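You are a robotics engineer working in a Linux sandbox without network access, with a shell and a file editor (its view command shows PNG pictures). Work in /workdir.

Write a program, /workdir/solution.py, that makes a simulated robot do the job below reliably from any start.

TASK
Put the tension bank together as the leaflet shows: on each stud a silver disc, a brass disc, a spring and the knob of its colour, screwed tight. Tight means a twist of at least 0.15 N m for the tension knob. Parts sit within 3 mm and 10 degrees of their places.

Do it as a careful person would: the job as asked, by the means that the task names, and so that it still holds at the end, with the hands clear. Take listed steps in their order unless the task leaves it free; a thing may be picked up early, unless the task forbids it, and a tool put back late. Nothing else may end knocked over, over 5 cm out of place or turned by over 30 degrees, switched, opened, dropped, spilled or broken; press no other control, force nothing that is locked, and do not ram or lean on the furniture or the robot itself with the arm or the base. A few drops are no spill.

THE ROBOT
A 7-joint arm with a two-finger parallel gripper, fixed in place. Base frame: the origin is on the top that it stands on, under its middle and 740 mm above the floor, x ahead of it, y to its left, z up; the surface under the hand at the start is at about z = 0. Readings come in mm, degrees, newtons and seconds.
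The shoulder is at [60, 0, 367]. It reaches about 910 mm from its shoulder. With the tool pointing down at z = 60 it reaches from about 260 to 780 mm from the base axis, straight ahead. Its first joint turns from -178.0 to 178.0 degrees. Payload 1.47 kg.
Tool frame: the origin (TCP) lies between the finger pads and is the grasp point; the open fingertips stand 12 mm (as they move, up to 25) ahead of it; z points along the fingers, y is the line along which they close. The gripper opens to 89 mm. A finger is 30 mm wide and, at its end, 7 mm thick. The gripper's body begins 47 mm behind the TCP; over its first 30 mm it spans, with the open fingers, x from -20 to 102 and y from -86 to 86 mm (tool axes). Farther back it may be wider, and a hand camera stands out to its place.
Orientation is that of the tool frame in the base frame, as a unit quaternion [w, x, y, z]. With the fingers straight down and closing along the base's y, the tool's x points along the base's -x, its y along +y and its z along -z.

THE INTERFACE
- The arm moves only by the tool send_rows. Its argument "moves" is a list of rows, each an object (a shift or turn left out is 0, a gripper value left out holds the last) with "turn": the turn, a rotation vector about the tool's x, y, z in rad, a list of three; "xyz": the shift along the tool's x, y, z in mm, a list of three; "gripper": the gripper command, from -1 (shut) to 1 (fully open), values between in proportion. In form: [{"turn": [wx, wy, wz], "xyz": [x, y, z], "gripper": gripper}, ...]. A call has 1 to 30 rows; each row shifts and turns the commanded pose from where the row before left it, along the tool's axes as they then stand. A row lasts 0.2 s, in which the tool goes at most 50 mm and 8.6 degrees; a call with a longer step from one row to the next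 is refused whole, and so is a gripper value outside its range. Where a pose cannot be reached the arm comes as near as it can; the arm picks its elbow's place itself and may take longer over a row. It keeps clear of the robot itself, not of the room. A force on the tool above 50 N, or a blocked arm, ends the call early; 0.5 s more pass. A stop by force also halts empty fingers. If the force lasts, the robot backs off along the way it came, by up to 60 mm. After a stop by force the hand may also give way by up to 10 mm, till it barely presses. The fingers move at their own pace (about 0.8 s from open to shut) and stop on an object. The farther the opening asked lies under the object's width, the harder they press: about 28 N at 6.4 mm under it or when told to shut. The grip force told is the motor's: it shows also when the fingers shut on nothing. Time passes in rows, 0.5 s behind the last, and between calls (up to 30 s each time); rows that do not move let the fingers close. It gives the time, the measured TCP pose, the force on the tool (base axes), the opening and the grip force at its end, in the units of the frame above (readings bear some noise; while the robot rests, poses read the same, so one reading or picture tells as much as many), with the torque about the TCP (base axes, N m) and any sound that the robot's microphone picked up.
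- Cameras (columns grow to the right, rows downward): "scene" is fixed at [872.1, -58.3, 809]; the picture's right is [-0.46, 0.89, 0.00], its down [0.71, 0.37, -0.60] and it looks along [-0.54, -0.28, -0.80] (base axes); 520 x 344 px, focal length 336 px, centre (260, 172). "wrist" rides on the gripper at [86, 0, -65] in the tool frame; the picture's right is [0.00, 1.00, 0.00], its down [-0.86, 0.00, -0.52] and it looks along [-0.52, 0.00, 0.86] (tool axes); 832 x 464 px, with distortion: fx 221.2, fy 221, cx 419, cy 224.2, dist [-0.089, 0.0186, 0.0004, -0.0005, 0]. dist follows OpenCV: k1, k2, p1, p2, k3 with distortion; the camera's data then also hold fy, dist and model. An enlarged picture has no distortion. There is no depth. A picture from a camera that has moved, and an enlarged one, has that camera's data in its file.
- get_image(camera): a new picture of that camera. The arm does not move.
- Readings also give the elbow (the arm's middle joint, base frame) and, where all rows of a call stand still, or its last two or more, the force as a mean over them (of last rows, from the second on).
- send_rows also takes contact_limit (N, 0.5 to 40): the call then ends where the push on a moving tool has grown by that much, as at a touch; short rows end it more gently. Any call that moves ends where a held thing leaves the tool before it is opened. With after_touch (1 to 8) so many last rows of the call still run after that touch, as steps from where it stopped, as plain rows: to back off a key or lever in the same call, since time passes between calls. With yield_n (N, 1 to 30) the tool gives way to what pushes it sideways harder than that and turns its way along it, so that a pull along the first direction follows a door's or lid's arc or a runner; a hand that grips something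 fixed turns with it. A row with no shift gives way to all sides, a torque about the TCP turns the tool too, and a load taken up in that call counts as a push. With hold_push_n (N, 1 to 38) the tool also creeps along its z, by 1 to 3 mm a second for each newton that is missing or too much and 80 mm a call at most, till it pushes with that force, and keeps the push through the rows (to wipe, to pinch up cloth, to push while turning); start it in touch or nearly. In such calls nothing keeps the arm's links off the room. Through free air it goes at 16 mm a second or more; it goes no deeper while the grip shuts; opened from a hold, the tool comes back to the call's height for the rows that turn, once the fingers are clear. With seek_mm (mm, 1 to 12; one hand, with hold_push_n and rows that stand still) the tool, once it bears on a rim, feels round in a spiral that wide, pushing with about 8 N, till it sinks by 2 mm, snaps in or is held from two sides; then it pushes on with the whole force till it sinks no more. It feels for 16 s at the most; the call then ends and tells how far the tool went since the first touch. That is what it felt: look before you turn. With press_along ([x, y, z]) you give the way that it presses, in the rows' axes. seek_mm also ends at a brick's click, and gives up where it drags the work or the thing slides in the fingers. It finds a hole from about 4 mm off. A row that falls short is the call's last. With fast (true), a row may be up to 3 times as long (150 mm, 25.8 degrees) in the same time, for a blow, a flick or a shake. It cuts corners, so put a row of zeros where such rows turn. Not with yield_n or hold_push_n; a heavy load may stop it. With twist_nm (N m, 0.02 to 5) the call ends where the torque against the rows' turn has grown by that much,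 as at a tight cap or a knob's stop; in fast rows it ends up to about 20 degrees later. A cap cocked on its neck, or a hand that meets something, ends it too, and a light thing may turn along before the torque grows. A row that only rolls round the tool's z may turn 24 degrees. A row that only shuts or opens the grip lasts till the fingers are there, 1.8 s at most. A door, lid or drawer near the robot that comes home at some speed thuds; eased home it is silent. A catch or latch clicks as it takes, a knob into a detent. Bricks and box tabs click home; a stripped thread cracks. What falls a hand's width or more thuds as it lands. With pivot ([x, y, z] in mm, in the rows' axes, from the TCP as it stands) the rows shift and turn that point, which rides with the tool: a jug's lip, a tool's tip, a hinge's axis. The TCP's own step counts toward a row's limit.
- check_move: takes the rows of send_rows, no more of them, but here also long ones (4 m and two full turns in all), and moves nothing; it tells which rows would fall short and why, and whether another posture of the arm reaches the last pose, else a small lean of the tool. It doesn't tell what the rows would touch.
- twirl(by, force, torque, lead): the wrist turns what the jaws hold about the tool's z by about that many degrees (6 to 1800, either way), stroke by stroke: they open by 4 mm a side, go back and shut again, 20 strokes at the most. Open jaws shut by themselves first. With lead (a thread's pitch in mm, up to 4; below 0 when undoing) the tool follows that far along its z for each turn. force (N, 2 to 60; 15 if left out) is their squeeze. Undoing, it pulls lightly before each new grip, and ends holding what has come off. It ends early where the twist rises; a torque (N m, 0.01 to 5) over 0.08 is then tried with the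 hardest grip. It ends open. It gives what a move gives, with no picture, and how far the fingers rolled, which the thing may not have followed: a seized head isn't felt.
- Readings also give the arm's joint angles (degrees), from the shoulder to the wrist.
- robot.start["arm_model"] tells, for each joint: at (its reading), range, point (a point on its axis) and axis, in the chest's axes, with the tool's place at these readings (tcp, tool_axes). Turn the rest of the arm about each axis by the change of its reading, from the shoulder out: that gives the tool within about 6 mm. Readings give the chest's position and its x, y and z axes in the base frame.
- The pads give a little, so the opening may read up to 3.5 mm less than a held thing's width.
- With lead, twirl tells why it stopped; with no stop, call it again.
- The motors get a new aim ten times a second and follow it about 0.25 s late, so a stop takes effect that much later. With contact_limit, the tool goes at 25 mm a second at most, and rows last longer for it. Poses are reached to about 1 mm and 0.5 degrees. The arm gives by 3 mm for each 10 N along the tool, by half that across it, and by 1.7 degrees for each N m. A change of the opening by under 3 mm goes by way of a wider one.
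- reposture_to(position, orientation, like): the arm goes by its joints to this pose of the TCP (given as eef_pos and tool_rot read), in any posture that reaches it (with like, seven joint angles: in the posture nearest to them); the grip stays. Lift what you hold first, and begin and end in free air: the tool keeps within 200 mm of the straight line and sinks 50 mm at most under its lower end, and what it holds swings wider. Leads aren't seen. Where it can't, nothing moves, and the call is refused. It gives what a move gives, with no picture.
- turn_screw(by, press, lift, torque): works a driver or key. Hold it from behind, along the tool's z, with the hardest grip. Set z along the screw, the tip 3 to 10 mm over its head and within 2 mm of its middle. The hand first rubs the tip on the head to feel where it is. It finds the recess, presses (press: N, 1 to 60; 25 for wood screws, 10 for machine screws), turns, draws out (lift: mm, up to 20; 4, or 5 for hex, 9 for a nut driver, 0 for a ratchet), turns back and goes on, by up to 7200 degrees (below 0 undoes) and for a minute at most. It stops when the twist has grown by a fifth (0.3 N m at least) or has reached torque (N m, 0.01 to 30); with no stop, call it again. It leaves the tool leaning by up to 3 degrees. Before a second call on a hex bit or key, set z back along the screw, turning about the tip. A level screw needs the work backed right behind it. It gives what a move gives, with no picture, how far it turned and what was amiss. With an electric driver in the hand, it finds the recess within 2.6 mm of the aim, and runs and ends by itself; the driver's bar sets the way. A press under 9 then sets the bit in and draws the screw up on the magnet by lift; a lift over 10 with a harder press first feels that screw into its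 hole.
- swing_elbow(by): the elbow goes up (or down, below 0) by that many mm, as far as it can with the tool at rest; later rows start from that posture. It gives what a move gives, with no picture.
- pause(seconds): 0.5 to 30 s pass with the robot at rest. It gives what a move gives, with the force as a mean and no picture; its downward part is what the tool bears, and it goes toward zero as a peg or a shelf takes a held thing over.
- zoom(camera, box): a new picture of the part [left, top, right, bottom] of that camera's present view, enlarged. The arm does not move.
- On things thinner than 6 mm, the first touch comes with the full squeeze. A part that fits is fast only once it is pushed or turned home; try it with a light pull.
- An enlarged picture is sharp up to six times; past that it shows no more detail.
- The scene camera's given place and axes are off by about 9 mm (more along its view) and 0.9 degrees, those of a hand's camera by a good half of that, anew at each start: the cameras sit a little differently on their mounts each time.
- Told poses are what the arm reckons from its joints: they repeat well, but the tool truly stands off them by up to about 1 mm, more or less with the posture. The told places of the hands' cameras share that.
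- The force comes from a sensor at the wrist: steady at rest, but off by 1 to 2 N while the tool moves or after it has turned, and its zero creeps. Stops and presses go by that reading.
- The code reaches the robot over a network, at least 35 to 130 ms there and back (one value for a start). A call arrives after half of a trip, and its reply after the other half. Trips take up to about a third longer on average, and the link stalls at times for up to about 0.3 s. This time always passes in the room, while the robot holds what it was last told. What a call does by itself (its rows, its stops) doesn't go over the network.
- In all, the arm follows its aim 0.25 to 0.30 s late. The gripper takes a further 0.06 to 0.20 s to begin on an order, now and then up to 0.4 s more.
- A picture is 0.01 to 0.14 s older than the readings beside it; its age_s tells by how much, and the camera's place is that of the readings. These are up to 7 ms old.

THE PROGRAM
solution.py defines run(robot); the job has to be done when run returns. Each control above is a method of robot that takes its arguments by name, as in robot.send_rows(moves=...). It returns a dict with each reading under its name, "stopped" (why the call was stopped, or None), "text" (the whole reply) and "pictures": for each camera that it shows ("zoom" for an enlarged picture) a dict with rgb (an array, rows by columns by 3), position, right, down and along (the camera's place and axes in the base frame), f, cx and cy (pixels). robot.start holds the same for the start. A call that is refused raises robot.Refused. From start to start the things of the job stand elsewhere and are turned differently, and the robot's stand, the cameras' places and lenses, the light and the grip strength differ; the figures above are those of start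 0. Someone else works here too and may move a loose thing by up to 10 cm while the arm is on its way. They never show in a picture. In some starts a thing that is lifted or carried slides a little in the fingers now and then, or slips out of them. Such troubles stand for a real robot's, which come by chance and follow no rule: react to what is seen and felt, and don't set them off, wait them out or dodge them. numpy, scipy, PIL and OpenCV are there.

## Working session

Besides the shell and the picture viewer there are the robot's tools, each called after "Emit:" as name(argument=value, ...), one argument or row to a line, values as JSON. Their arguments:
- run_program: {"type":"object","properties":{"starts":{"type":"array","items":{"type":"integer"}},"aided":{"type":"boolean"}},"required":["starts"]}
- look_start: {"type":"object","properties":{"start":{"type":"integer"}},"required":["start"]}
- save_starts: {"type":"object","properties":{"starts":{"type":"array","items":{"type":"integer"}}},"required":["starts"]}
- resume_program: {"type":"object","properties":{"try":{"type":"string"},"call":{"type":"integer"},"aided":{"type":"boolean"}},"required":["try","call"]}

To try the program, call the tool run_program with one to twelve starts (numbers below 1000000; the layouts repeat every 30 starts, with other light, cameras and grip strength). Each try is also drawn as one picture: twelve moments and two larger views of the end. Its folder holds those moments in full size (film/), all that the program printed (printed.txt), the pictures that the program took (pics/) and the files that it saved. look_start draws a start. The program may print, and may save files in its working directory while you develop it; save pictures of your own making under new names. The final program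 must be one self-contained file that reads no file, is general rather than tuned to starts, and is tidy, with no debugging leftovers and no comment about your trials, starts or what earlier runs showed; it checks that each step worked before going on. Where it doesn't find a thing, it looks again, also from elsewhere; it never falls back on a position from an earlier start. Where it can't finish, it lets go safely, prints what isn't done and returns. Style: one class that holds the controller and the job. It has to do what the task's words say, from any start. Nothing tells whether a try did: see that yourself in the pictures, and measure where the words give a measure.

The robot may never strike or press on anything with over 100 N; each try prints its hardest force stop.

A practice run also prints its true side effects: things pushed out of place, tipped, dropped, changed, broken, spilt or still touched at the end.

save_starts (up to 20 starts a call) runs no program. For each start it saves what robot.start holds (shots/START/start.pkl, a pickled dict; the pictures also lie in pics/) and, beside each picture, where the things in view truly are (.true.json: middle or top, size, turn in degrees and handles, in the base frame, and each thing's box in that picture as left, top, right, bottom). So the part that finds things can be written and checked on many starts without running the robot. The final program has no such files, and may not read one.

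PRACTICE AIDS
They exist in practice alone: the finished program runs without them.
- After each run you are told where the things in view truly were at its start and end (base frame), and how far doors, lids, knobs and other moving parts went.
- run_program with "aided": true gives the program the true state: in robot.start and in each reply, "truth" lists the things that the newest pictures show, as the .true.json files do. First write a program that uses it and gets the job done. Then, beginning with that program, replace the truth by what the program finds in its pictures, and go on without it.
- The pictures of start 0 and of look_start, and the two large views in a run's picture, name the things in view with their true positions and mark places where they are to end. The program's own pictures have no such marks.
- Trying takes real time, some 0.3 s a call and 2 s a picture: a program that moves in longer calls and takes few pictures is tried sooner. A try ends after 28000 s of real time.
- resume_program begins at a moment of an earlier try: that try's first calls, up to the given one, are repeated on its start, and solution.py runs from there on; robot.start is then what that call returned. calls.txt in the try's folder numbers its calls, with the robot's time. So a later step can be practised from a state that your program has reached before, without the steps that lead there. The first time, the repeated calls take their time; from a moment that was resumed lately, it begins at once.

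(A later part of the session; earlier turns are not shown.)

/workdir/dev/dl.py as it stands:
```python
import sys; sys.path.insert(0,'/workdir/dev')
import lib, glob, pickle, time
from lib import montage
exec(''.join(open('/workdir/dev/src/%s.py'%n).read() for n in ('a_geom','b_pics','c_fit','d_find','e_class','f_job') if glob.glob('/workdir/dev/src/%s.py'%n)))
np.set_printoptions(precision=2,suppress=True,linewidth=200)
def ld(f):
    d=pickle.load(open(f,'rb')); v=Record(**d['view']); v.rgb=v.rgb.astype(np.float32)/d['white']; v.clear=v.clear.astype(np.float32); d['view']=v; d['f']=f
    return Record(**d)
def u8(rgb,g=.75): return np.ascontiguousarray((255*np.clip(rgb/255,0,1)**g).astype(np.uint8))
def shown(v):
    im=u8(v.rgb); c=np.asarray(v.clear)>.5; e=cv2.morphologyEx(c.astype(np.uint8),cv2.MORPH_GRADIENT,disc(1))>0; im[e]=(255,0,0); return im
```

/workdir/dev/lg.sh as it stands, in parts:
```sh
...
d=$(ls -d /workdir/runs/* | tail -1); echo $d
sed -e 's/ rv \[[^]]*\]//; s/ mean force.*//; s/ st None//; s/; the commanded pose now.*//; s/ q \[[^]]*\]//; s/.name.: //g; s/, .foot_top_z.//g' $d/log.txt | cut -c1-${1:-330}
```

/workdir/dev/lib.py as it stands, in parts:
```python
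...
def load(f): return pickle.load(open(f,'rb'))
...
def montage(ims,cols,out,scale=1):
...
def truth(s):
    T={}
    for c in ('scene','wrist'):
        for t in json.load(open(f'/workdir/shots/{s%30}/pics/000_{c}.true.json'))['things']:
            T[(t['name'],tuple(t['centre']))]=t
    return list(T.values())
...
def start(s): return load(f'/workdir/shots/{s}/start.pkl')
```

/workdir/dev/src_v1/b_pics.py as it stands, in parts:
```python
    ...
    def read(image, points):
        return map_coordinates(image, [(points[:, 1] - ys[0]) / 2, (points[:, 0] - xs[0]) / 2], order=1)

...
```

```bash
cd /workdir && grep -v '^    ' runs/014_start1/log.txt | cut -c1-360 | sed -e 's/; the commanded pose now.*//' | head -150
```

```text
  #1 reposture_to t4 r3.4 [408.2 -26.1 215.2] q [-4 -16 -1 155 -1 36 0] w88.8 F [2.5 -0.2 0.1] 
 pic 1 calibrate [408 -26 215 -4 5]
  #3 reposture_to t6 r1.0 [428.7 -31.2 199.2] q [-4 -6 -1 148 -0 39 0] w88.8 F [2.3 -0.2 0.1] 
 pic 2 calibrate [429 -31 199 -5 0]
  #5 reposture_to t9 r2.2 [388.3 102.8 126.1] q [5 3 13 153 -12 26 122] w88.8 F [1.8 -0.4 0.1] 
 pic 3 calibrate [388 103 126 -92 5]
  #7 reposture_to t11 r1.3 [523.5 -56.6 125.6] q [-2 19 -4 131 -8 28 74] w88.8 F [2.2 -0.1 -0.4] 
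 pic 4 calibrate [524 -57 126 -73 5]
  #9 reposture_to t14 r1.8 [379.5 -3.7 119.9] q [31 6 -13 174 36 -24 2] w88.8 F [1.8 -0.5 -0.1] 
  #10 send_rows t15 r1.0 [380.5 -3.8 100.3] q [27 13 -11 173 26 -29 11] w88.8 F [1.8 -0.5 -0.2] 
 pic 5 calibrate [380 -4 100 -20 25]
  #12 send_rows t16 r0.8 [380.8 -4.2 120.4] q [33 6 -14 173 38 -23 1] w88.8 F [1.8 -0.7 0.0] 
  #13 reposture_to t19 r1.9 [451.5 -32.8 141.4] q [-4 18 -1 126 0 56 -0] w88.8 F [2.9 0.5 0.0] 
 pic 6 calibrate [452 -33 141 -5 -20]
  #15 reposture_to t21 r2.1 [363.0 -9.6 125.5] q [-8 -5 6 164 16 19 -85] w88.8 F [2.3 0.2 -0.3] 
 pic 7 calibrate [363 -10 126 68 5]
  #17 reposture_to t23 r1.3 [536.9 -171.2 125.7] q [-24 26 3 119 6 37 -113] w88.8 F [1.7 -0.1 0.1] 
 pic 8 calibrate [537 -171 126 87 5]
BANK [480.9 -7.4 0.0] -45.09 [83.5 -5.9 -63.8] 0.12
  #19 reposture_to t26 r1.4 [521.7 -61.3 314.3] q [-28 -0 -0 130 58 64 -121] w88.8 F [1.1 0.0 -0.6] 
 pic 9 measure_leaflet [522 -61 314 60 50]
LEAF {'origin': array([-17.5 , 157.52,   0.  ]), 'yaw': np.float64(2.0301960864869466), 'lean': np.float64(28.64969081107505), 'width': 428.0} 0.5066332481371757
  #22 reposture_to t29 r2.6 [302.6 187.8 218.4] q [38 -36 0 176 1 21 -2] w88.8 F [2.1 -0.2 -0.2] 
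 pic 10 scan [303 188 218 39 20]
  #24 reposture_to t35 r3.1 [434.8 -0.7 232.1] q [0 -16 -0 154 0 33 -1] w88.8 F [2.1 0.2 -0.2] 
 pic 11 scan [435 -1 232 1 10]
  #26 reposture_to t40 r2.1 [684.6 -94.5 231.9] q [-7 30 -2 95 -3 46 18] w88.8 F [1.9 -0.4 -0.2] 
 pic 12 scan [685 -94 232 -24 10]
  #28 reposture_to t45 r2.7 [468.9 -288.9 232.6] q [-33 7 -2 128 1 35 -1] w88.8 F [2.0 -0.1 -0.3] 
 pic 13 scan [469 -289 233 -35 10]
  #30 reposture_to t47 r1.8 [289.4 -119.5 232.3] q [-28 -48 0 174 1 43 -2] w88.8 F [2.4 -0.2 0.0] 
 pic 14 scan [289 -120 232 -26 10]
  #32 reposture_to t50 r1.5 [190.0 35.2 240.0] q [16 -66 0 175 -0 81 -2] w88.8 F [2.8 -0.2 -0.4] 
 pic 15 scan [190 35 240 18 -10]
SURVEY ['blue', 'brass', 'brass', 'brass', 'brass', 'green', 'red', 'silver', 'silver', 'silver', 'silver', 'spring', 'spring', 'spring', 'spring', 'yellow']
  #35 reposture_to t53 r1.4 [357.0 158.2 121.7] q [25 0 3 160 -0 14 -1] w88.8 F [2.5 -0.2 -0.4] 
 pic 16 examine [357 158 122 29 5]
A silver [402.8 189.8 18.5] ax[0.00 0.00 1.00] s0.75
  #37 send_rows t55 r1.4 [356.9 157.9 121.6] q [25 0 3 161 -0 14 -1] w49.9 F [2.2 0.1 -0.3] 
  #38 reposture_to t56 r0.8 [401.8 189.2 120.3] q [26 8 3 150 -2 17 2] w49.9 F [2.3 0.3 -0.4] 
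  #40 send_rows t58 r0.8 [401.0 188.9 72.2] q [28 18 1 149 -0 8 0] w49.9 F [2.3 0.1 -0.1] 
GRASP silver [402.8 189.8 18.5] ax[0.00 0.00 1.00] s0.75 [401.5 189.1 35.0 28.8 4.9] (True,)
 pic 17 pick [401 189 73 29 5]
GRASP silver [402.9 190.0 18.5] ax[0.00 0.00 1.00] s0.75 [401.6 189.3 35.0 28.8 4.9] (False,)
  #43 send_rows t60 r0.8 [401.9 189.1 59.0] q [28 21 0 148 -0 5 0] w49.9 F [1.9 0.1 -0.1] 
  #44 send_rows t62 r2.0 [401.3 189.6 34.7] q [29 27 0 147 -0 1 0] w49.9 F [0.3 -0.1 -0.1] 
  #45 send_rows t64 r3.1 [401.4 189.6 34.8] q [29 27 0 147 -0 1 0] w30.8 F [0.3 -0.2 0.1] 
  #46 send_rows t65 r1.7 [401.3 189.8 42.6] q [28 25 0 148 -0 2 0] w30.8 F [0.1 -0.1 -0.1] 
  #47 send_rows t67 r1.8 [401.6 189.1 119.9] q [28 8 0 150 -1 17 1] w30.8 F [0.3 0.1 -0.1] 
  #48 reposture_to t69 r1.8 [411.1 62.2 124.1] q [18 3 -8 157 2 15 -1] w30.8 F [0.5 -0.3 -0.1] 
 pic 18 run [411 62 124 10 5]
HOLD silver [0.0 0.0 16.4] ax[0.09 -0.00 -1.00] s0.00 -> silver [0.2 -0.0 16.2] ax[0.10 -0.01 -1.00] s0.00 [0.52 0.25 0.41 0.46 0.20 0.33 0.26 0.40 0.46 0.27 0.31]
SHIFT [0.03 -0.48 0.00]
GOAL [412.5 60.9 79.7 9.8 5.1] [2, 0]
  #52 send_rows t72 r2.0 [412.7 60.4 90.5] q [17 11 -6 156 6 8 -4] w30.8 F [0.5 -0.3 -0.2] 
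  #53 send_rows t73 r2.1 [413.1 60.6 85.6] q [17 12 -5 156 7 7 -5] w30.8 F [-0.2 0.1 0.2] stopped in row 6: the force on the tool changed by as much as was asked
  #54 send_rows t84 r24.6 [409.6 61.3 53.8] q [13 19 -1 155 9 1 -6] w30.8 F [0.1 -0.6 0.8] the tool went since the first touch: [-3.7, 0.9, -31.8] | stopped in row 2: it sank and bears again, or is held from two sides; the commanded pose is now the measured one
[409.6, 61.3, 53.8]
tool_rot: [-0.004, 0.995, 0.085, 0.044]
force: [0.1, -0.6, 0.8]
mean force: [-0.41, -0.17, 1.81]
wrist_torque: [-0.03, -0.05, 0.0]
gripper_width: 30.8
finger_force: 28.1
joint angles: [12.9, 19.4, -0.9, 154.8, 8.6, 0.8, -6.4]
elbow: [202.8, 32.0, 626.1]
joints allow a turn about the tool's z of: [230.0, -230.0]
the tool went since the first touch: [-3.7, 0.9, -31.8]
chest position: [0.1, -0.1, 367.0]
chest axes: [[1.0, 0.0, 0.0], [0.0, 1.0, 0.0], [0.0, 0.0, 1.0]]
stopped in row 2: it sank and bears again, or is held from two sides; the commanded pose is now the measured one
  #55 send_rows t86 r5.1 [409.5 61.6 123.3] q [18 3 -8 157 1 15 -1] w30.8 F [0.0 0.1 0.5] 
 pic 19 run [410 61 124 10 5]
HOLD silver [0.2 -0.0 16.2] ax[0.10 -0.01 -1.00] s0.00 -> silver [0.3 -0.1 16.1] ax[0.10 0.01 -1.00] s0.00 [0.50 0.24 0.36 0.45 0.26 0.33 0.25 0.37 0.44 0.28 0.29]
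SHIFT [-0.22 -0.33 0.00]
GOAL [410.2 58.4 79.5 9.8 5.1] [0, -2.5]
  #57 send_rows t87 r2.5 [410.5 58.3 90.2] q [16 11 -6 156 7 8 -5] w30.8 F [-0.2 0.4 0.7] 
  #58 send_rows t89 r2.7 [410.8 58.1 85.5] q [16 12 -5 156 7 7 -6] w30.8 F [-0.2 0.0 0.3] stopped in row 6: the force on the tool changed by as much as was asked
  #59 send_rows t98 r17.3 [409.9 60.3 53.9] q [13 19 -1 155 9 1 -7] w30.8 F [-0.1 0.2 0.1] the tool went since the first touch: [-1.1, 1.8, -31.8] | stopped in row 2: it sank and bears again, or is held from two sides; the commanded pose is now the measured one
s: [409.9, 60.3, 53.9]
tool_rot: [-0.003, 0.995, 0.085, 0.042]
force: [-0.1, 0.2, 0.1]
mean force: [-0.1, -0.02, 0.92]
wrist_torque: [0.11, 0.04, 0.0]
gripper_width: 30.8
finger_force: 28.3
joint angles: [13.3, 19.4, -1.3, 154.7, 9.3, 1.2, -7.0]
elbow: [202.9, 32.1, 626.1]
joints allow a turn about the tool's z of: [230.0, -230.0]
the tool went since the first touch: [-1.1, 1.8, -31.8]
chest position: [0.1, -0.1, 367.0]
chest axes: [[1.0, 0.0, 0.0], [0.0, 1.0, 0.0], [0.0, 0.0, 1.0]]
stopped in row 2: it sank and bears again, or is held from two sides; the commanded pose is now the measured one
  #60 send_rows t100 r3.6 [409.6 59.7 123.2] q [19 3 -9 157 1 16 -1] w30.8 F [0.0 -0.2 -0.5] 
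 pic 20 run [410 60 123 10 5]
HOLD silver [0.3 -0.1 16.1] ax[0.10 0.01 -1.00] s0.00 -> silver [0.4 -0.1 16.0] ax[0.09 -0.01 -1.00] s0.00 [0.49 0.25 0.37 0.44 0.27 0.32 0.25 0.36 0.43 0.28 0.29]
SHIFT [-0.08 -0.52 0.00]
GOAL [407.8 62.3 79.4 9.8 4.8] [-2.5, 1.5]
  #62 send_rows t102 r1.3 [407.4 61.9 90.2] q [18 10 -6 157 6 8 -4] w30.8 F [0.1 -0.4 -0.3] 
  #63 send_rows t103 r1.8 [408.3 62.7 85.8] q [18 12 -6 156 7 7 -4] w30.8 F [-0.4 0.1 0.1] stopped in row 6: the force on the tool changed by as much as was asked
  #64 send_rows t112 r13.6 [410.3 60.9 53.7] q [13 19 -1 154 9 2 -7] w30.8 F [-0.6 0.4 0.4] the tool went since the first touch: [1.6, -1.9, -31.9] | stopped in row 2: it sank and bears again, or is held from two sides; the commanded pose is now the measured one
 [410.3, 60.9, 53.7]
tool_rot: [-0.003, 0.996, 0.085, 0.04]
force: [-0.6, 0.4, 0.4]
mean force: [-0.01, -0.26, 1.17]
wrist_torque: [-0.05, -0.05, 0.0]
gripper_width: 30.8
finger_force: 28.5
joint angles: [13.3, 19.4, -1.4, 154.5, 9.3, 1.5, -7.0]
elbow: [202.9, 32.9, 625.9]
joints allow a turn about the tool's z of: [230.0, -230.0]
the tool went since the first touch: [1.6, -1.9, -31.9]
chest position: [0.1, -0.1, 367.0]
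chest axes: [[1.0, 0.0, 0.0], [0.0, 1.0, 0.0], [0.0, 0.0, 1.0]]
stopped in row 2: it sank and bears again, or is held from two sides; the commanded pose is now the measured one
  #65 send_rows t114 r2.5 [410.0 60.5 123.6] q [19 3 -9 157 1 16 -1] w30.8 F [-0.2 0.4 -0.4] 
 pic 21 run [410 61 123 10 5]
HOLD silver [0.4 -0.1 16.0] ax[0.09 -0.01 -1.00] s0.00 -> silver [0.5 -0.0 15.9] ax[0.09 -0.02 -1.00] s0.00 [0.48 0.27 0.37 0.42 0.27 0.33 0.27 0.37 0.42 0.28 0.26]
  #67 reposture_to t116 r1.5 [410.8 61.8 123.7] q [19 3 -9 157 2 15 -1] w30.8 F [-0.1 0.3 0.1] 
 pic 22 thread_on [411 62 124 10 5]
HOLD silver [0.5 -0.0 15.9] ax[0.09 -0.02 -1.00] s0.00 -> silver [0.5 -0.0 15.8] ax[0.09 -0.01 -1.00] s0.00 [0.53 0.28 0.42 0.48 0.27 0.34 0.28 0.42 0.47 0.28 0.28]
SHIFT [0.31 -0.69 0.00]
  #70 send_rows t118 r1.4 [410.2 60.1 89.9] q [17 11 -6 157 8 8 -6] w30.8 F [-0.1 0.1 -0.2] 
  #71 send_rows t120 r2.6 [410.1 60.4 79.9] q [16 13 -4 156 9 6 -7] w30.8 F [0.0 0.1 -0.2] 
  #72 send_rows t123 r3.7 [410.1 60.6 55.9] q [13 19 -1 155 10 1 -8] w30.8 F [-0.2 0.0 0.1] 
  #73 send_rows t124 r1.2 [410.0 60.5 55.8] q [13 19 -1 155 10 1 -8] w44.9 F [-0.1 -0.1 0.0] 
  #74 send_rows t126 r0.8 [410.0 59.9 123.7] q [21 3 -10 157 1 15 -0] w44.9 F [-0.1 -0.2 -0.1] 
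  #75 reposture_to t128 r1.8 [534.2 12.6 119.9] q [1 20 0 132 -0 23 -0] w44.9 F [-0.3 -0.1 -0.1] 
 pic 23 examine [534 13 120 2 5]
A green [589.0 20.1 16.0] ax[0.00 0.00 1.00] s0.68
  #77 send_rows t130 r1.3 [534.3 12.5 119.9] q [1 20 0 132 -0 23 -0] w46.0 F [0.0 -0.4 -0.2] 
  #78 reposture_to t132 r0.7 [587.1 20.4 119.6] q [2 27 0 120 -1 28 0] w46.0 F [0.0 -0.3 0.3] 
  #80 send_rows t133 r0.7 [587.2 20.2 74.2] q [2 33 1 120 -0 22 -0] w46.0 F [-0.1 -0.1 -0.2] 
GRASP green [589.0 20.1 16.0] ax[0.00 0.00 1.00] s0.68 [587.5 20.0 35.7 2.3 4.9] (True,)
 pic 24 pick [588 20 74 2 5]
GRASP green [589.1 20.2 16.0] ax[0.00 0.00 1.00] s0.68 [587.6 20.1 35.7 2.3 4.9] (False,)
  #83 send_rows t135 r0.6 [588.0 20.3 60.7] q [2 36 1 119 -0 20 -0] w46.0 F [0.0 0.0 0.1] 
  #84 send_rows t138 r1.6 [588.1 20.2 35.8] q [2 39 0 118 -1 18 0] w46.0 F [-0.3 -0.1 -0.2] 
  #85 send_rows t140 r1.5 [588.0 20.2 35.8] q [2 39 0 118 -1 18 0] w28.1 F [-0.2 -0.1 -0.3] 
  #86 send_rows t142 r1.8 [588.1 20.4 43.5] q [2 38 0 118 -1 19 0] w28.1 F [-0.2 -0.3 0.1] 
  #87 send_rows t143 r1.4 [587.5 19.7 120.2] q [2 27 0 120 -0 28 0] w28.1 F [0.0 -0.3 -0.2] 
  #88 reposture_to t144 r1.2 [456.3 15.7 132.5] q [2 7 1 149 0 19 -0] w28.1 F [0.1 -0.1 -0.4] 
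 pic 25 run [456 16 132 2 5]
HOLD green [-0.6 -0.0 19.8] ax[0.09 0.00 -1.00] s0.00 -> green [-0.7 0.2 19.9] ax[0.09 -0.02 -1.00] s0.00 [0.62 0.32 0.49 0.56 0.48 0.34 0.31 0.50 0.57 0.49 0.34]
SHIFT [-0.49 -0.20 0.00]
GOAL [458.4 15.6 88.9 2.2 5.0] [2, 0]
  #92 send_rows t146 r1.4 [458.7 15.0 100.3] q [2 14 0 148 -1 14 0] w28.1 F [0.0 -0.4 -0.2] 
  #93 send_rows t148 r2.8 [459.1 16.1 94.9] q [2 15 0 148 -1 13 1] w28.1 F [-0.1 0.0 0.2] stopped in row 6: the force on the tool changed by as much as was asked
  #94 send_rows t153 r9.6 [456.4 15.1 87.7] q [2 16 -0 148 -1 12 1] w27.6 F [0.2 0.4 1.0] the tool went since the first touch: [-2.7, -0.8, -7.0] | stopped in row 2: it sank and bears again, or is held from two sides; the commanded pose is now the measured one
s: [456.4, 15.1, 87.7]
```

```bash
cd /workdir && grep -A3 -E '^(GOAL)' runs/014_start12/log.txt | cut -c1-420 | sed -e 's/; the commanded pose now[^|]*//'; grep -E '^(HOLD|SHIFT|BANK)' runs/014_start12/log.txt | cut -c1-130
```

```text
GOAL [333.8 352.5 80.0 7.0 5.1] [2, 0]
  #52 send_rows t76 r1.3 [333.0 351.6 90.3] q [55 21 -2 137 -9 18 54] w31.9 F [-0.2 -0.3 -0.4] 
  #53 send_rows t78 r2.4 [333.5 352.8 85.2] q [55 22 -2 136 -9 18 54] w31.9 F [-0.6 -0.3 0.3] stopped in row 7: the force on the tool changed by as much as was asked
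  #54 send_rows t88 r19.7 [332.3 352.6 53.8] q [55 28 -2 135 -9 14 55] w31.9 F [0.2 -0.2 0.8] the tool went since the first touch: [-1.0, -0.4, -31.0] | stopped in row 2: it sank and bears again, or is held from two sides; the commanded pose is now the measured one
--
GOAL [332.5 350.0 80.2 7.1 4.7] [0, -2.5]
  #57 send_rows t92 r2.5 [332.6 350.2 91.9] q [54 21 -2 137 -9 19 54] w31.9 F [0.1 -0.2 0.0] 
  #58 send_rows t94 r3.8 [332.5 350.8 85.8] q [54 22 -2 137 -9 18 54] w31.9 F [0.2 0.6 0.5] stopped in row 7: the force on the tool changed by as much as was asked
  #59 send_rows t103 r13.6 [332.1 353.2 53.9] q [55 28 -2 135 -10 14 55] w31.9 F [-0.2 0.4 0.3] the tool went since the first touch: [-0.7, 2.4, -31.7] | stopped in row 2: it sank and bears again, or is held from two sides; the commanded pose is now the measured one
--
GOAL [330.8 355.2 80.2 7.1 4.7] [-2.5, 1.5]
  #62 send_rows t107 r1.3 [331.1 355.4 91.1] q [54 21 -1 136 -9 19 54] w31.9 F [-0.3 0.2 0.0] 
  #63 send_rows t109 r2.6 [331.3 355.7 86.0] q [54 22 -1 136 -9 18 55] w31.9 F [0.5 0.1 -0.3] stopped in row 7: the force on the tool changed by as much as was asked
  #64 send_rows t118 r15.1 [332.0 353.3 54.0] q [54 28 -2 135 -9 15 55] w31.9 F [0.4 0.5 0.3] the tool went since the first touch: [0.6, -2.5, -31.9] | stopped in row 2: it sank and bears again, or is held from two sides; the commanded pose is now the measured one
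--
GOAL [335.9 287.4 88.4 46.3 5.0] [2, 0]
  #100 send_rows t166 r1.8 [335.5 286.6 99.5] q [46 14 0 148 -1 13 0] w27.5 F [-0.5 -0.2 0.1] 
  #101 send_rows t168 r2.0 [336.1 286.8 94.0] q [45 15 1 148 0 12 -1] w27.5 F [0.2 0.1 0.4] stopped in row 6: the force on the tool changed by as much as was asked
  #102 send_rows t173 r13.2 [333.6 287.1 86.7] q [45 16 2 148 1 12 -1] w27.5 F [0.5 0.4 0.2] the tool went since the first touch: [-2.4, 0.2, -7.2] | stopped in row 2: it sank and bears again, or is held from two sides; the commanded pose is now the measured one
--
GOAL [334.0 285.4 88.6 46.3 4.4] [0, -2.5]
  #105 send_rows t177 r1.6 [333.6 284.6 98.9] q [45 13 1 148 -1 14 0] w27.5 F [0.2 0.2 -0.5] 
  #106 send_rows t179 r2.2 [334.3 285.3 94.0] q [45 14 1 148 -1 13 0] w27.5 F [-0.1 -0.4 0.5] stopped in row 6: the force on the tool changed by as much as was asked
  #107 send_rows t186 r15.9 [330.1 286.5 86.6] q [44 16 2 147 0 13 -1] w27.5 F [-0.3 -0.1 0.6] the tool went since the first touch: [-4.1, 1.3, -7.3] | stopped in row 2: it sank and bears again, or is held from two sides; the commanded pose is now the measured one
BANK [334.8 255.7 0.0] -89.88 [81.1 -0.5 -63.6] 0.09
HOLD silver [0.9 -0.0 16.5] ax[0.09 0.00 -1.00] s0.00 -> silver [0.7 0.2 16.7] ax[0.09 -0.00 -1.00] s0.00 [0.56 0.31 0.46 0.52 0.4
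SHIFT [-0.59 -0.61 0.00]
HOLD silver [0.7 0.2 16.7] ax[0.09 -0.00 -1.00] s0.00 -> silver [0.6 0.1 16.8] ax[0.09 -0.01 -1.00] s0.00 [0.55 0.33 0.44 0.49 0.4
SHIFT [-0.12 -0.52 0.00]
HOLD silver [0.6 0.1 16.8] ax[0.09 -0.01 -1.00] s0.00 -> silver [0.5 0.1 16.8] ax[0.09 -0.01 -1.00] s0.00 [0.55 0.32 0.43 0.49 0.4
SHIFT [0.61 0.66 0.00]
HOLD silver [0.5 0.1 16.8] ax[0.09 -0.01 -1.00] s0.00 -> silver [0.5 0.2 16.8] ax[0.09 -0.01 -1.00] s0.00 [0.54 0.31 0.42 0.48 0.4
HOLD silver [0.5 0.2 16.8] ax[0.09 -0.01 -1.00] s0.00 -> silver [0.5 0.1 16.8] ax[0.09 -0.02 -1.00] s0.00 [0.50 0.28 0.36 0.44 0.3
SHIFT [-0.00 -0.49 0.00]
HOLD silver [0.5 0.1 16.8] ax[0.09 -0.02 -1.00] s0.00 -> silver [0.5 0.2 16.8] ax[0.09 -0.02 -1.00] s0.00 [0.51 0.29 0.38 0.45 0.3
SHIFT [0.11 -0.32 0.00]
HOLD silver [0.5 0.2 16.8] ax[0.09 -0.02 -1.00] s0.00 -> silver [0.5 0.2 16.8] ax[0.09 -0.02 -1.00] s0.00 [0.51 0.27 0.37 0.45 0.3
SHIFT [0.08 -0.15 0.00]
HOLD green [-0.0 -0.0 19.3] ax[0.09 -0.00 -1.00] s0.00 -> green [-0.5 0.2 19.5] ax[0.08 -0.02 -1.00] s0.00 [0.56 0.33 0.46 0.52 0.
SHIFT [0.13 -0.12 0.00]
HOLD green [-0.5 0.2 19.5] ax[0.08 -0.02 -1.00] s0.00 -> green [-0.8 0.3 19.5] ax[0.06 -0.03 -1.00] s0.00 [0.60 0.31 0.46 0.55 0.4
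SHIFT [0.00 0.00 0.00]
```

```bash
cd /workdir && grep -v '^    ' runs/014_start1/log.txt | grep -E '^( +#|GOAL|SHIFT|HOLD|mean force)' | cut -c1-300 | sed -e 's/; the commanded pose now.*//' | sed -n '/#94 /,$p' | head -40; export OMP_NUM_THREADS=1; python3 - <<'E'
exec(open('/workdir/dev/dl.py').read())
ims=[]
for r in ('runs/014_start1','runs/014_start12'):
    for f in sorted(glob.glob(r+'/v*.pkl'))[17:]:
        d=ld(f)
        b=[(u['name'],u['centre'],u.get('yaw')) for u in d.truth if 'bank' in u['name']]
        print(f,d.tag,b)
        if d.held and d.held['kind']=='green': ims.append(cv2.resize(u8(d.view.rgb),(416,232)))
montage(ims[:4]+ims[-2:],3,'dev/m.png',1)
E
```

```text
  #94 send_rows t153 r9.6 [456.4 15.1 87.7] q [2 16 -0 148 -1 12 1] w27.6 F [0.2 0.4 1.0] the tool went since the first touch: [-2.7, -0.8, -7.0] | stopped in row 2: it sank and bears again, or is held from two sides; the commanded pose is now the measured one
mean force: [-1.24, -0.48, 2.37]
  #95 send_rows t155 r2.7 [455.6 15.2 132.6] q [2 7 1 149 0 20 -0] w27.6 F [0.0 -0.1 0.0] 
HOLD green [-0.7 0.2 19.9] ax[0.09 -0.02 -1.00] s0.00 -> green [-0.8 0.2 20.1] ax[0.08 -0.03 -1.00] s0.00 [0.66 0.28 0.53 0.61 0.54 0.34 0.28 0.53 0.61 0.54 0.34]
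SHIFT [-2.72 -1.18 0.00]
GOAL [454.4 12.1 89.2 2.2 4.6] [0, -2.5]
  #97 send_rows t156 r1.3 [454.5 11.7 100.2] q [1 13 1 149 0 13 -1] w27.6 F [-0.3 -0.1 -0.1] 
  #98 send_rows t158 r2.4 [454.7 12.0 95.0] q [1 14 1 149 0 12 -1] w27.6 F [-0.1 0.2 0.1] stopped in row 6: the force on the tool changed by as much as was asked
  #99 send_rows t162 r10.6 [452.8 13.6 87.9] q [2 15 0 148 0 12 -0] w27.6 F [-0.6 -0.3 0.0] the tool went since the first touch: [-2.0, 1.7, -7.0] | stopped in row 2: it sank and bears again, or is held from two sides; the commanded pose is now the measured one
mean force: [-1.46, 0.48, 1.93]
  #100 send_rows t164 r3.2 [452.7 14.1 133.0] q [2 6 0 149 0 20 -0] w27.6 F [0.0 0.0 -0.1] 
HOLD green [-0.8 0.2 20.1] ax[0.08 -0.03 -1.00] s0.00 -> green [-1.0 0.1 20.4] ax[0.08 -0.03 -1.00] s0.00 [0.67 0.30 0.54 0.61 0.54 0.34 0.29 0.54 0.61 0.54 0.34]
SHIFT [0.00 0.00 0.00]
GOAL [455.0 17.2 89.4 2.2 4.2] [-2.5, 1.5]
  #102 send_rows t166 r1.3 [455.1 17.2 100.1] q [2 13 0 148 -0 14 1] w27.6 F [0.1 0.2 -0.3] 
  #103 send_rows t167 r2.2 [455.2 17.2 95.1] q [2 14 0 148 -0 14 1] w27.6 F [-0.2 -0.4 0.1] stopped in row 6: the force on the tool changed by as much as was asked
  #104 send_rows t188 r45.4 [464.8 21.1 56.1] q [2 23 1 145 -0 8 0] w27.6 F [-0.1 -0.2 1.1] the tool went since the first touch: [9.6, 3.8, -39.0] | stopped in row 2: it sank and bears again, or is held from two sides; the commanded pose is now the measured one
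mean force: [0.38, -0.15, 2.01]
  #105 send_rows t191 r2.9 [465.0 21.2 133.6] q [2 8 1 146 0 21 0] w27.6 F [-0.2 -0.3 -0.2] 
HOLD green [-1.0 0.1 20.4] ax[0.08 -0.03 -1.00] s0.00 -> green [-1.2 0.2 20.5] ax[0.08 -0.03 -1.00] s0.00 [0.62 0.30 0.50 0.56 0.48 0.34 0.29 0.50 0.56 0.48 0.34]
  #107 reposture_to t193 r1.6 [457.4 15.8 133.9] q [2 7 1 148 -0 20 0] w27.6 F [-0.2 -0.5 0.0] 
HOLD green [-1.2 0.2 20.5] ax[0.08 -0.03 -1.00] s0.00 -> green [-1.2 0.1 20.6] ax[0.08 -0.03 -1.00] s0.00 [0.66 0.30 0.53 0.60 0.52 0.35 0.28 0.53 0.60 0.52 0.34]
SHIFT [0.00 0.00 0.00]
  #110 send_rows t195 r2.2 [457.3 15.6 100.3] q [2 13 0 148 -1 14 0] w27.6 F [0.1 -0.1 0.2] 
  #111 send_rows t197 r2.3 [457.3 15.6 95.2] q [2 14 0 148 -1 13 0] w27.6 F [-0.1 -0.2 0.2] stopped in row 6: the force on the tool changed by as much as was asked
  #112 send_rows t198 r1.5 [457.9 16.2 133.8] q [2 7 1 148 -0 20 0] w27.6 F [-0.3 -0.3 -0.1] 
HOLD green [-1.2 0.1 20.6] ax[0.08 -0.03 -1.00] s0.00 -> green [-1.2 0.1 20.6] ax[0.08 -0.02 -1.00] s0.00 [0.66 0.30 0.52 0.60 0.52 0.33 0.29 0.52 0.60 0.52 0.34]
SHIFT [0.00 0.00 0.00]
  #114 send_rows t200 r2.5 [457.5 16.0 100.2] q [2 13 0 148 -1 14 1] w27.6 F [-0.1 -0.1 -0.2] 
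  #115 send_rows t202 r3.1 [458.1 15.8 95.3] q [2 14 0 148 -1 13 1] w27.6 F [0.1 0.1 0.6] stopped in row 6: the force on the tool changed by as much as was asked
  #116 send_rows t203 r1.7 [457.1 15.8 134.2] q [2 7 1 148 -0 20 0] w27.6 F [-0.1 -0.1 -0.4] 
HOLD green [-1.2 0.1 20.6] ax[0.08 -0.02 -1.00] s0.00 -> green [-1.3 0.1 20.7] ax[0.08 -0.03 -1.00] s0.00 [0.66 0.29 0.53 0.60 0.52 0.33 0.31 0.53 0.60 0.52 0.33]
SHIFT [0.00 0.00 0.00]
  #118 send_rows t205 r1.6 [457.4 15.5 100.3] q [2 13 0 148 -1 14 0] w27.6 F [0.0 -0.3 -0.1] 
  #119 send_rows t207 r2.0 [457.2 15.6 95.1] q [2 14 0 148 -1 13 1] w27.6 F [0.0 0.4 0.2] stopped in row 6: the force on the tool changed by as much as was asked
  #120 send_rows t208 r1.5 [457.0 16.0 133.9] q [2 7 0 148 -1 20 1] w27.6 F [-0.2 0.2 -0.1] 
HOLD green [-1.3 0.1 20.7] ax[0.08 -0.03 -1.00] s0.00 -> green [-1.3 0.1 20.7] ax[0.08 -0.03 -1.00] s0.00 [0.66 0.29 0.53 0.60 0.53 0.33 0.28 0.52 0.60 0.53 0.33]
SHIFT [0.00 0.00 0.00]
  #122 send_rows t210 r1.6 [457.7 16.0 101.0] q [2 13 0 148 -2 14 1] w27.6 F [0.2 0.4 0.0] 
  #123 send_rows t212 r3.3 [457.4 15.9 95.3] q [2 14 0 148 -2 12 2] w27.6 F [-0.3 -0.3 -0.2] stopped in row 6: the force on the tool changed by as much as was asked
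runs/014_start1/v018.pkl run [('tension bank', [481.0, -7.0, 38.0], -45.0), ('tension bank board', [460.0, -28.0, 10.0], -45.0), ('tension bank leaflet', [644.0, 186.0, 133.0], -43.0)]
runs/014_start1/v019.pkl run [('tension bank', [481.0, -7.0, 38.0], -45.0), ('tension bank board', [460.0, -28.0, 10.0], -45.0), ('tension bank leaflet', [644.0, 186.0, 133.0], -43.0)]
runs/014_start1/v020.pkl run [('tension bank', [481.0, -7.0, 38.0], -45.0), ('tension bank board', [460.0, -28.0, 10.0], -45.0), ('tension bank leaflet', [644.0, 186.0, 133.0], -43.0)]
runs/014_start1/v021.pkl run [('tension bank', [481.0, -7.0, 38.0], -45.0), ('tension bank board', [460.0, -28.0, 10.0], -45.0), ('tension bank leaflet', [644.0, 186.0, 133.0], -43.0)]
runs/014_start1/v022.pkl thread_on [('tension bank', [481.0, -7.0, 38.0], -45.0), ('tension bank board', [460.0, -28.0, 10.0], -45.0), ('tension bank leaflet', [644.0, 186.0, 133.0], -43.0)]
runs/014_start1/v023.pkl examine [('tension bank', [481.0, -7.0, 38.0], -45.0), ('tension bank board', [460.0, -28.0, 10.0], -45.0), ('tension bank leaflet', [644.0, 186.0, 133.0], -43.0)]
runs/014_start1/v024.pkl pick [('tension bank', [481.0, -7.0, 38.0], -45.0), ('tension bank board', [460.0, -28.0, 10.0], -45.0), ('tension bank leaflet', [644.0, 186.0, 133.0], -43.0)]
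runs/014_start1/v025.pkl run [('tension bank', [481.0, -7.0, 38.0], -45.0), ('tension bank board', [460.0, -28.0, 10.0], -45.0), ('tension bank leaflet', [644.0, 186.0, 133.0], -43.0)]
runs/014_start1/v026.pkl run [('tension bank', [478.0, -8.0, 38.0], -44.0), ('tension bank board', [460.0, -28.0, 10.0], -45.0), ('tension bank leaflet', [644.0, 186.0, 133.0], -43.0)]
runs/014_start1/v027.pkl run [('tension bank', [476.0, -8.0, 38.0], -43.0), ('tension bank board', [460.0, -28.0, 10.0], -45.0), ('tension bank leaflet', [644.0, 186.0, 133.0], -43.0)]
runs/014_start1/v028.pkl run [('tension bank', [475.0, -8.0, 38.0], -43.0), ('tension bank board', [460.0, -28.0, 10.0], -45.0), ('tension bank leaflet', [644.0, 186.0, 133.0], -43.0)]
runs/014_start1/v029.pkl thread_on [('tension bank', [475.0, -8.0, 38.0], -43.0), ('tension bank board', [460.0, -28.0, 10.0], -45.0), ('tension bank leaflet', [644.0, 186.0, 133.0], -43.0)]
runs/014_start1/v030.pkl thread_on [('tension bank', [475.0, -8.0, 38.0], -43.0), ('tension bank board', [460.0, -28.0, 10.0], -45.0), ('tension bank leaflet', [644.0, 186.0, 133.0], -43.0)]
runs/014_start1/v031.pkl thread_on [('tension bank', [475.0, -8.0, 38.0], -43.0), ('tension bank board', [460.0, -28.0, 10.0], -45.0), ('tension bank leaflet', [644.0, 186.0, 133.0], -43.0)]
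runs/014_start1/v032.pkl thread_on [('tension bank', [475.0, -8.0, 38.0], -43.0), ('tension bank board', [460.0, -28.0, 10.0], -45.0), ('tension bank leaflet', [644.0, 186.0, 133.0], -43.0)]
runs/014_start1/v033.pkl thread_on [('tension bank', [475.0, -8.0, 38.0], -43.0), ('tension bank board', [460.0, -28.0, 10.0], -45.0), ('tension bank leaflet', [644.0, 186.0, 133.0], -43.0)]
runs/014_start12/v018.pkl run []
runs/014_start12/v019.pkl run []
runs/014_start12/v020.pkl run []
runs/014_start12/v021.pkl run []
runs/014_start12/v022.pkl thread_on []
runs/014_start12/v023.pkl thread_on []
runs/014_start12/v024.pkl thread_on []
runs/014_start12/v025.pkl examine []
runs/014_start12/v026.pkl pick []
runs/014_start12/v027.pkl run []
runs/014_start12/v028.pkl run []
```

View /workdir/dev/m.png

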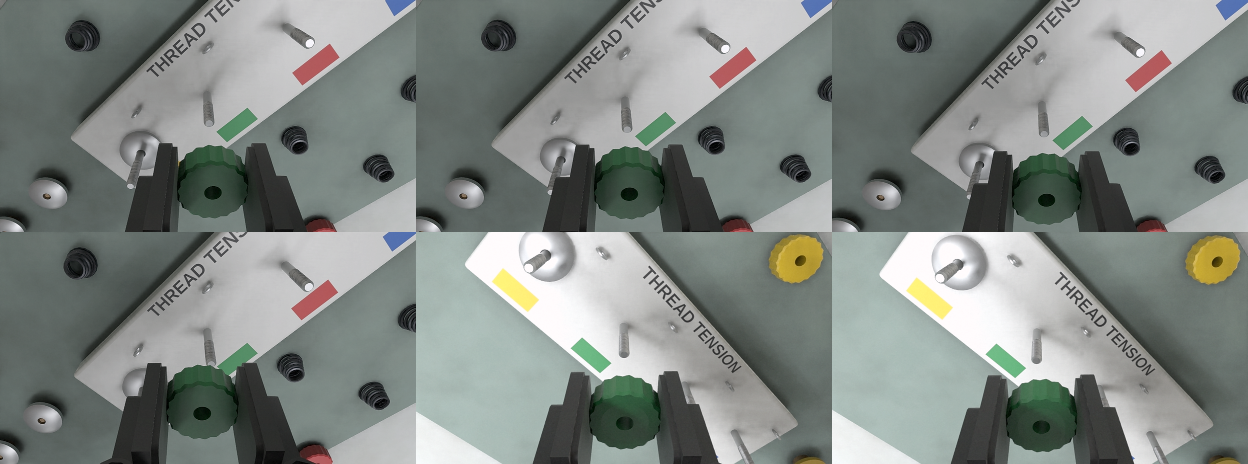

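```bash
cd /workdir && for r in runs/00[789]* runs/010*; do echo $r; grep -n -i -E 'twirl|twist|bank' $r/log.txt | sed -e 's/ rv \[[^]]*\]//; s/; the commanded pose now.*//' | cut -c1-330 | tail -14; done; ls runs/014_start1/pics | head -5; python3 - <<'E'
import sys; sys.path.insert(0,'dev'); import lib, json, glob
import numpy as np
for s in range(30):
    T={u['name']:u for u in lib.truth(s)}
    if 'tension bank' in T: print(s,[(T[k]['centre'],T[k]['size'],T[k]['yaw']) for k in ('tension bank','tension bank board') if k in T])
E
```

```text
runs/007_start21
88:twirl t 132.7 p [411.4, 335.2, 90.2] F [0.5, 0.1, -0.4] T [-0.02, 0.08, 0.0] w 12.8 ff 0.1 q [40, 27, 4, 125, -3, 28, 53] st it turns too hard, or the strokes slip, at about 0.02 N m mean force: [0.36, 0.22, -0.38] | fingers rolled: 1.0 | strokes: 2 | stopped: it turns too hard, or the strokes slip, at about 0.02 N m
90:twirl t 135.6 p [411.4, 335.2, 90.2] F [0.4, 0.3, 0.1] T [-0.05, 0.06, 0.0] w 0.0 ff 22.6 q [40, 27, 4, 125, -3, 28, 53] st the jaws are shut, and hold nothing mean force: [0.38, 0.21, 0.11] | fingers rolled: 0.0 | strokes: 0 | stopped: the jaws are shut, and hold nothing
92:twirl t 138.1 p [411.4, 335.2, 90.2] F [0.5, 0.3, 0.2] T [-0.04, 0.06, 0.01] w 0.0 ff 23.2 q [40, 27, 4, 125, -3, 28, 53] st the jaws are shut, and hold nothing mean force: [0.35, 0.26, 0.09] | fingers rolled: 0.0 | strokes: 0 | stopped: the jaws are shut, and hold nothing
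94:twirl t 140.6 p [411.4, 335.2, 90.2] F [0.4, 0.2, 0.1] T [-0.04, 0.06, 0.01] w 0.0 ff 22.8 q [40, 27, 4, 125, -3, 28, 53] st the jaws are shut, and hold nothing mean force: [0.38, 0.23, 0.02] | fingers rolled: 0.0 | strokes: 0 | stopped: the jaws are shut, and hold nothing
96:twirl t 143.2 p [411.4, 335.2, 90.2] F [0.3, 0.3, 0.0] T [-0.05, 0.04, 0.01] w 0.0 ff 23.1 q [40, 27, 4, 125, -3, 28, 53] st the jaws are shut, and hold nothing mean force: [0.39, 0.24, 0.02] | fingers rolled: 0.0 | strokes: 0 | stopped: the jaws are shut, and hold nothing
98:twirl t 145.7 p [411.4, 335.2, 90.2] F [0.3, 0.3, 0.0] T [-0.05, 0.05, 0.0] w 0.0 ff 22.4 q [40, 27, 4, 125, -3, 28, 53] st the jaws are shut, and hold nothing mean force: [0.33, 0.25, 0.03] | fingers rolled: 0.0 | strokes: 0 | stopped: the jaws are shut, and hold nothing
runs/008_start21
13:twirl t 135.9 p [412.2, 334.1, 95.1] F [0.4, 0.1, -0.1] T [-0.03, 0.06, 0.0] w 0.0 ff 22.6 q [35, 27, 8, 125, -8, 29, 20] st the grip shut on nothing mean force: [0.43, 0.08, -0.1] | fingers rolled: 150.0 | strokes: 2 | stopped: the grip shut on nothing
runs/009_start21
18:twirl t 169.7 p [412.3, 335.4, 89.7] F [0.0, 0.2, -0.5] T [-0.04, -0.01, -0.01] w 41.2 ff 0.0 q [41, 28, 3, 124, -5, 28, 48] st None mean force: [-0.28, 0.36, -0.39] | fingers rolled: 720.0 | strokes: 6
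20:twirl t 220.4 p [411.7, 335.8, 88.0] F [0.1, 0.6, 0.0] T [-0.1, 0.0, -0.01] w 41.2 ff 0.0 q [42, 28, 2, 124, -5, 28, 49] st None mean force: [0.01, 0.61, -0.07] | fingers rolled: 720.0 | strokes: 6
22:twirl t 271.4 p [411.8, 335.9, 86.0] F [-0.3, 0.7, -0.3] T [-0.12, -0.04, 0.0] w 41.2 ff 0.1 q [43, 28, 1, 124, -5, 29, 49] st None mean force: [-0.17, 0.64, -0.52] | fingers rolled: 720.0 | strokes: 6
24:twirl t 284.3 p [411.7, 335.8, 85.8] F [-0.4, 0.4, -0.3] T [-0.08, -0.07, 0.0] w 41.2 ff 0.0 q [48, 28, -4, 124, 0, 29, 70] st the twist at the wrist rose to the torque asked for mean force: [-0.56, 0.43, -0.25] | fingers rolled: 10.0 | strokes: 2 | stopped: the twist at the wrist rose to the torque asked for
runs/010_start21
13:twirl 0.30 t 316.9 p [411.6, 336.2, 85.3] F [0.3, 0.2, 0.1] T [-0.05, 0.05, -0.01] w 41.2 ff 0.2 q [52, 29, -7, 124, 4, 29, 87] st the twist at the wrist rose to the torque asked for mean force: [0.2, 0.23, -0.01] | fingers rolled: 30.0 | strokes: 2 | stopped: the twist at the wrist rose to the torque asked for
15:twirl 0.45 t 325.9 p [412.6, 336.0, 85.4] F [-0.2, 0.5, -0.3] T [-0.11, -0.03, 0.0] w 41.2 ff 0.1 q [70, 32, -25, 123, 22, 31, 164] st None mean force: [-0.33, 0.35, -0.32] | fingers rolled: 90.0 | strokes: 2
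17:twirl 0.70 t 347.9 p [411.9, 334.7, 85.8] F [-0.5, 0.8, -0.7] T [-0.15, -0.07, 0.0] w 41.2 ff 0.0 q [64, 30, -19, 123, 16, 30, 138] st None mean force: [-0.28, 0.97, -0.53] | fingers rolled: 90.0 | strokes: 2
000_scene.json
000_scene.png
000_wrist.json
000_wrist.png
002_wrist.json
8 [([445.0, 335.0, 38.0], [260.0, 85.0, 59.0], 0.0), ([445.0, 305.0, 10.0], [860.0, 320.0, 20.0], 0.0)]
19 [([395.0, 335.0, 38.0], [260.0, 85.0, 59.0], 0.0), ([395.0, 305.0, 10.0], [860.0, 320.0, 20.0], 0.0)]
```

```bash
cd /workdir && cut -c1-260 runs/010_start21/log.txt | sed -e 's/ rv \[[^]]*\]//' | head -30; cat runs/014_start1/pics/002_wrist.json; echo; python3 - <<'E'
exec(open('/workdir/dev/dl.py').read())
import json,re
r='runs/014_start1'; st=lib.start(1)
for f in sorted(glob.glob(r+'/v*.pkl')):
    d=ld(f); js=glob.glob(r+'/pics/%03d_*.json'%d.call)
    if not js: continue
    j=json.load(open(js[0])); at,ax=d.view.tool
    pos=np.array(j['position']); A=np.array([j['right'],j['down'],j['along']]).T
    print(d.call,d.tag,(pos-at)@ax,Rotation.from_matrix(ax.T@A).as_euler('zyx',degrees=True),j.get('age_s'))
E
```

```text
go [411.7 335.6  86. ] t 288.4 p [412.3, 336.0, 85.9] F [-0.1, 0.5, -0.2] T [-0.1, -0.01, 0.0] w 50.4 ff 0.0 q [48, 28, -4, 124, 0, 29, 70] st None mean force: [0.4, 1.1, -0.66]
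grip -0.53 t 290.3 p [411.5, 335.7, 86.2] F [-0.9, 0.1, 1.2] T [-0.14, -0.05, 0.0] w 27.1 ff 21.5 q [48, 28, -4, 124, 0, 28, 70] st None mean force: [-0.15, 0.68, -0.12]
feel 1 [-0.01, -0.02, 0.1] [-0.2, 0.5, 0.2] 27.1 21.2 71.0 None mean force: [-0.19, 0.37, 0.31]
feel 1 [0.04, -0.01, 0.15] [-1.8, 2.1, -0.2] 27.1 21.8 72.4 None mean force: [-1.6, 1.8, 0.16]
feel 1 [-0.18, 0.05, 0.13] [0.6, 2.5, 0.0] 27.1 22.8 74.3 -44.0 mean force: [-0.6, 1.65, 0.19]
feel 1 [-0.02, -0.08, 0.11] [-0.8, 0.5, 0.1] 27.1 22.1 75.8 None mean force: [-0.28, 0.73, 0.31]
feel 1 [-0.06, -0.04, 0.15] [0.4, 1.4, -0.2] 27.1 21.9 77.4 None mean force: [-0.31, 0.69, 0.21]
feel 1 [-0.17, 0.03, 0.25] [-0.4, -0.1, 0.9] 27.1 22.3 79.9 -48.0 mean force: [-0.31, 0.46, 0.35]
feel 1 [-0.05, -0.11, 0.19] [0.7, 1.3, -0.1] 27.1 22.2 81.4 None mean force: [0.0, 0.41, 0.29]
feel 1 [-0.07, 0.0, 0.26] [-2.8, 1.6, 1.3] 27.6 22.1 82.9 None mean force: [-1.52, 1.52, 0.22]
feel 1 [-0.09, -0.04, 0.22] [-1.4, 0.4, 0.9] 27.6 22.3 84.5 -51.0 mean force: [-0.74, 1.42, 0.46]
grip -0.10 t 303.4 p [411.9, 335.7, 86.1] F [-0.2, 0.4, 0.1] T [-0.08, -0.02, -0.01] w 39.6 ff 0.1 q [51, 29, -7, 124, 4, 29, 85] st None mean force: [-0.12, 0.48, 0.05]
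twirl 0.30 t 316.9 p [411.6, 336.2, 85.3] F [0.3, 0.2, 0.1] T [-0.05, 0.05, -0.01] w 41.2 ff 0.2 q [52, 29, -7, 124, 4, 29, 87] st the twist at the wrist rose to the torque asked for mean force: [0.2, 0.23, -0.01] | fingers rol
{'name': 'tension knob', 'centre': [413.0, 335.0, 62.0], 'yaw': -58.0, 'tilt': 0, 'foot_top_z': [54.0, 70.0]}
twirl 0.45 t 325.9 p [412.6, 336.0, 85.4] F [-0.2, 0.5, -0.3] T [-0.11, -0.03, 0.0] w 41.2 ff 0.1 q [70, 32, -25, 123, 22, 31, 164] st None mean force: [-0.33, 0.35, -0.32] | fingers rolled: 90.0 | strokes: 2
{'name': 'tension knob', 'centre': [413.0, 335.0, 62.0], 'yaw': -59.0, 'tilt': 0, 'foot_top_z': [54.0, 70.0]}
twirl 0.70 t 347.9 p [411.9, 334.7, 85.8] F [-0.5, 0.8, -0.7] T [-0.15, -0.07, 0.0] w 41.2 ff 0.0 q [64, 30, -19, 123, 16, 30, 138] st None mean force: [-0.28, 0.97, -0.53] | fingers rolled: 90.0 | strokes: 2
{'name': 'tension knob', 'centre': [413.0, 335.0, 62.0], 'yaw': -60.0, 'tilt': 0, 'foot_top_z': [54.0, 70.0]}
grip 0.12 t 349.2 p [412.0, 334.7, 85.8] F [-0.5, 0.7, -0.7] T [-0.13, -0.08, 0.0] w 50.4 ff 0.0 q [64, 30, -19, 123, 16, 30, 138] st None mean force: [-0.51, 0.71, -0.62]
go [411.9 334.7 130. ] t 350.5 p [411.7, 334.2, 130.1] F [-0.1, 0.8, -0.2] T [-0.14, -0.02, 0.0] w 50.4 ff 0.1 q [66, 24, -22, 124, 12, 36, 140] st None mean force: [-0.17, 0.43, 0.05]
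[30, 0, 0] [441.7, 335.4, 129.8] [441.9, 335.1, 130.1] [442.5 336.  128.6]
[-30, 0, 0] [412.1, 334.8, 130.4] [412.3, 334.7, 130.2] [412.8 335.9 129.1]
[0.5, 0, 0] [412.3, 334.8, 130.2] [412.3, 334.8, 130.2] [412.8 335.9 129.1]
[0.5, 0, 0] [412.3, 334.8, 130.2] [412.3, 334.8, 130.2] [412.7 335.9 129.1]
[0.5, 0, 0] [413.9, 334.7, 130.4] [413.8, 334.7, 130.4] [414.2 336.  129.1]
[0.5, 0, 0] [413.8, 334.7, 130.4] [413.8, 334.8, 130.4] [414.2 336.  129.1]
[-0.5, 0, 0] [413.8, 334.8, 130.4] [413.8, 334.8, 130.4] [414.2 336.  129.1]
[-0.5, 0, 0] [412.4, 334.6, 130.1] [412.5, 334.5, 130.2] [413.  336.  128.8]
[-0.5, 0, 0] [412.5, 334.5, 130.2] [412.5, 334.6, 130.2] [413.  336.  128.8]
[0, 0.5, 0] [412.5, 334.6, 130.2] [412.5, 334.5, 130.1] [413.  336.  128.8]
{"position": [489.4, -31.7, 286.4], "right": [-0.0764, -0.9971, 0.0029], "down": [-0.8957, 0.07, 0.4391], "along": [-0.438, 0.031, -0.8984], "f": 221.2, "cx": 419.0, "cy": 224.2, "fy": 221.0, "dist": [-0.089, 0.0186, 0.0004, -0.0005, 0], "model": "radial", "age_s": 0.036}
2 calibrate [ 87.47  -0.55 -63.58] [ 90.01 -31.21  -0.13] 0.036
25 scan [-457.21 -255.62 -532.57] [123.16  33.29 -24.84] 0.039
27 scan [-417.89 -152.43 -148.38] [ 24.45 -14.62 -10.44] 0.035
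41 pick [-363.71 -298.77 -641.55] [152.01  21.53 -42.3 ] 0.036
61 run [ 89.22  -1.39 -64.72] [ 90.15 -30.95   0.19] 0.026
81 pick [ -83.23  -58.51 -127.76] [ 81.22 -31.3   -4.34] 0.015
109 thread_on [-510.02 -252.72 -590.6 ] [127.32  37.13 -27.4 ] 0.026
```

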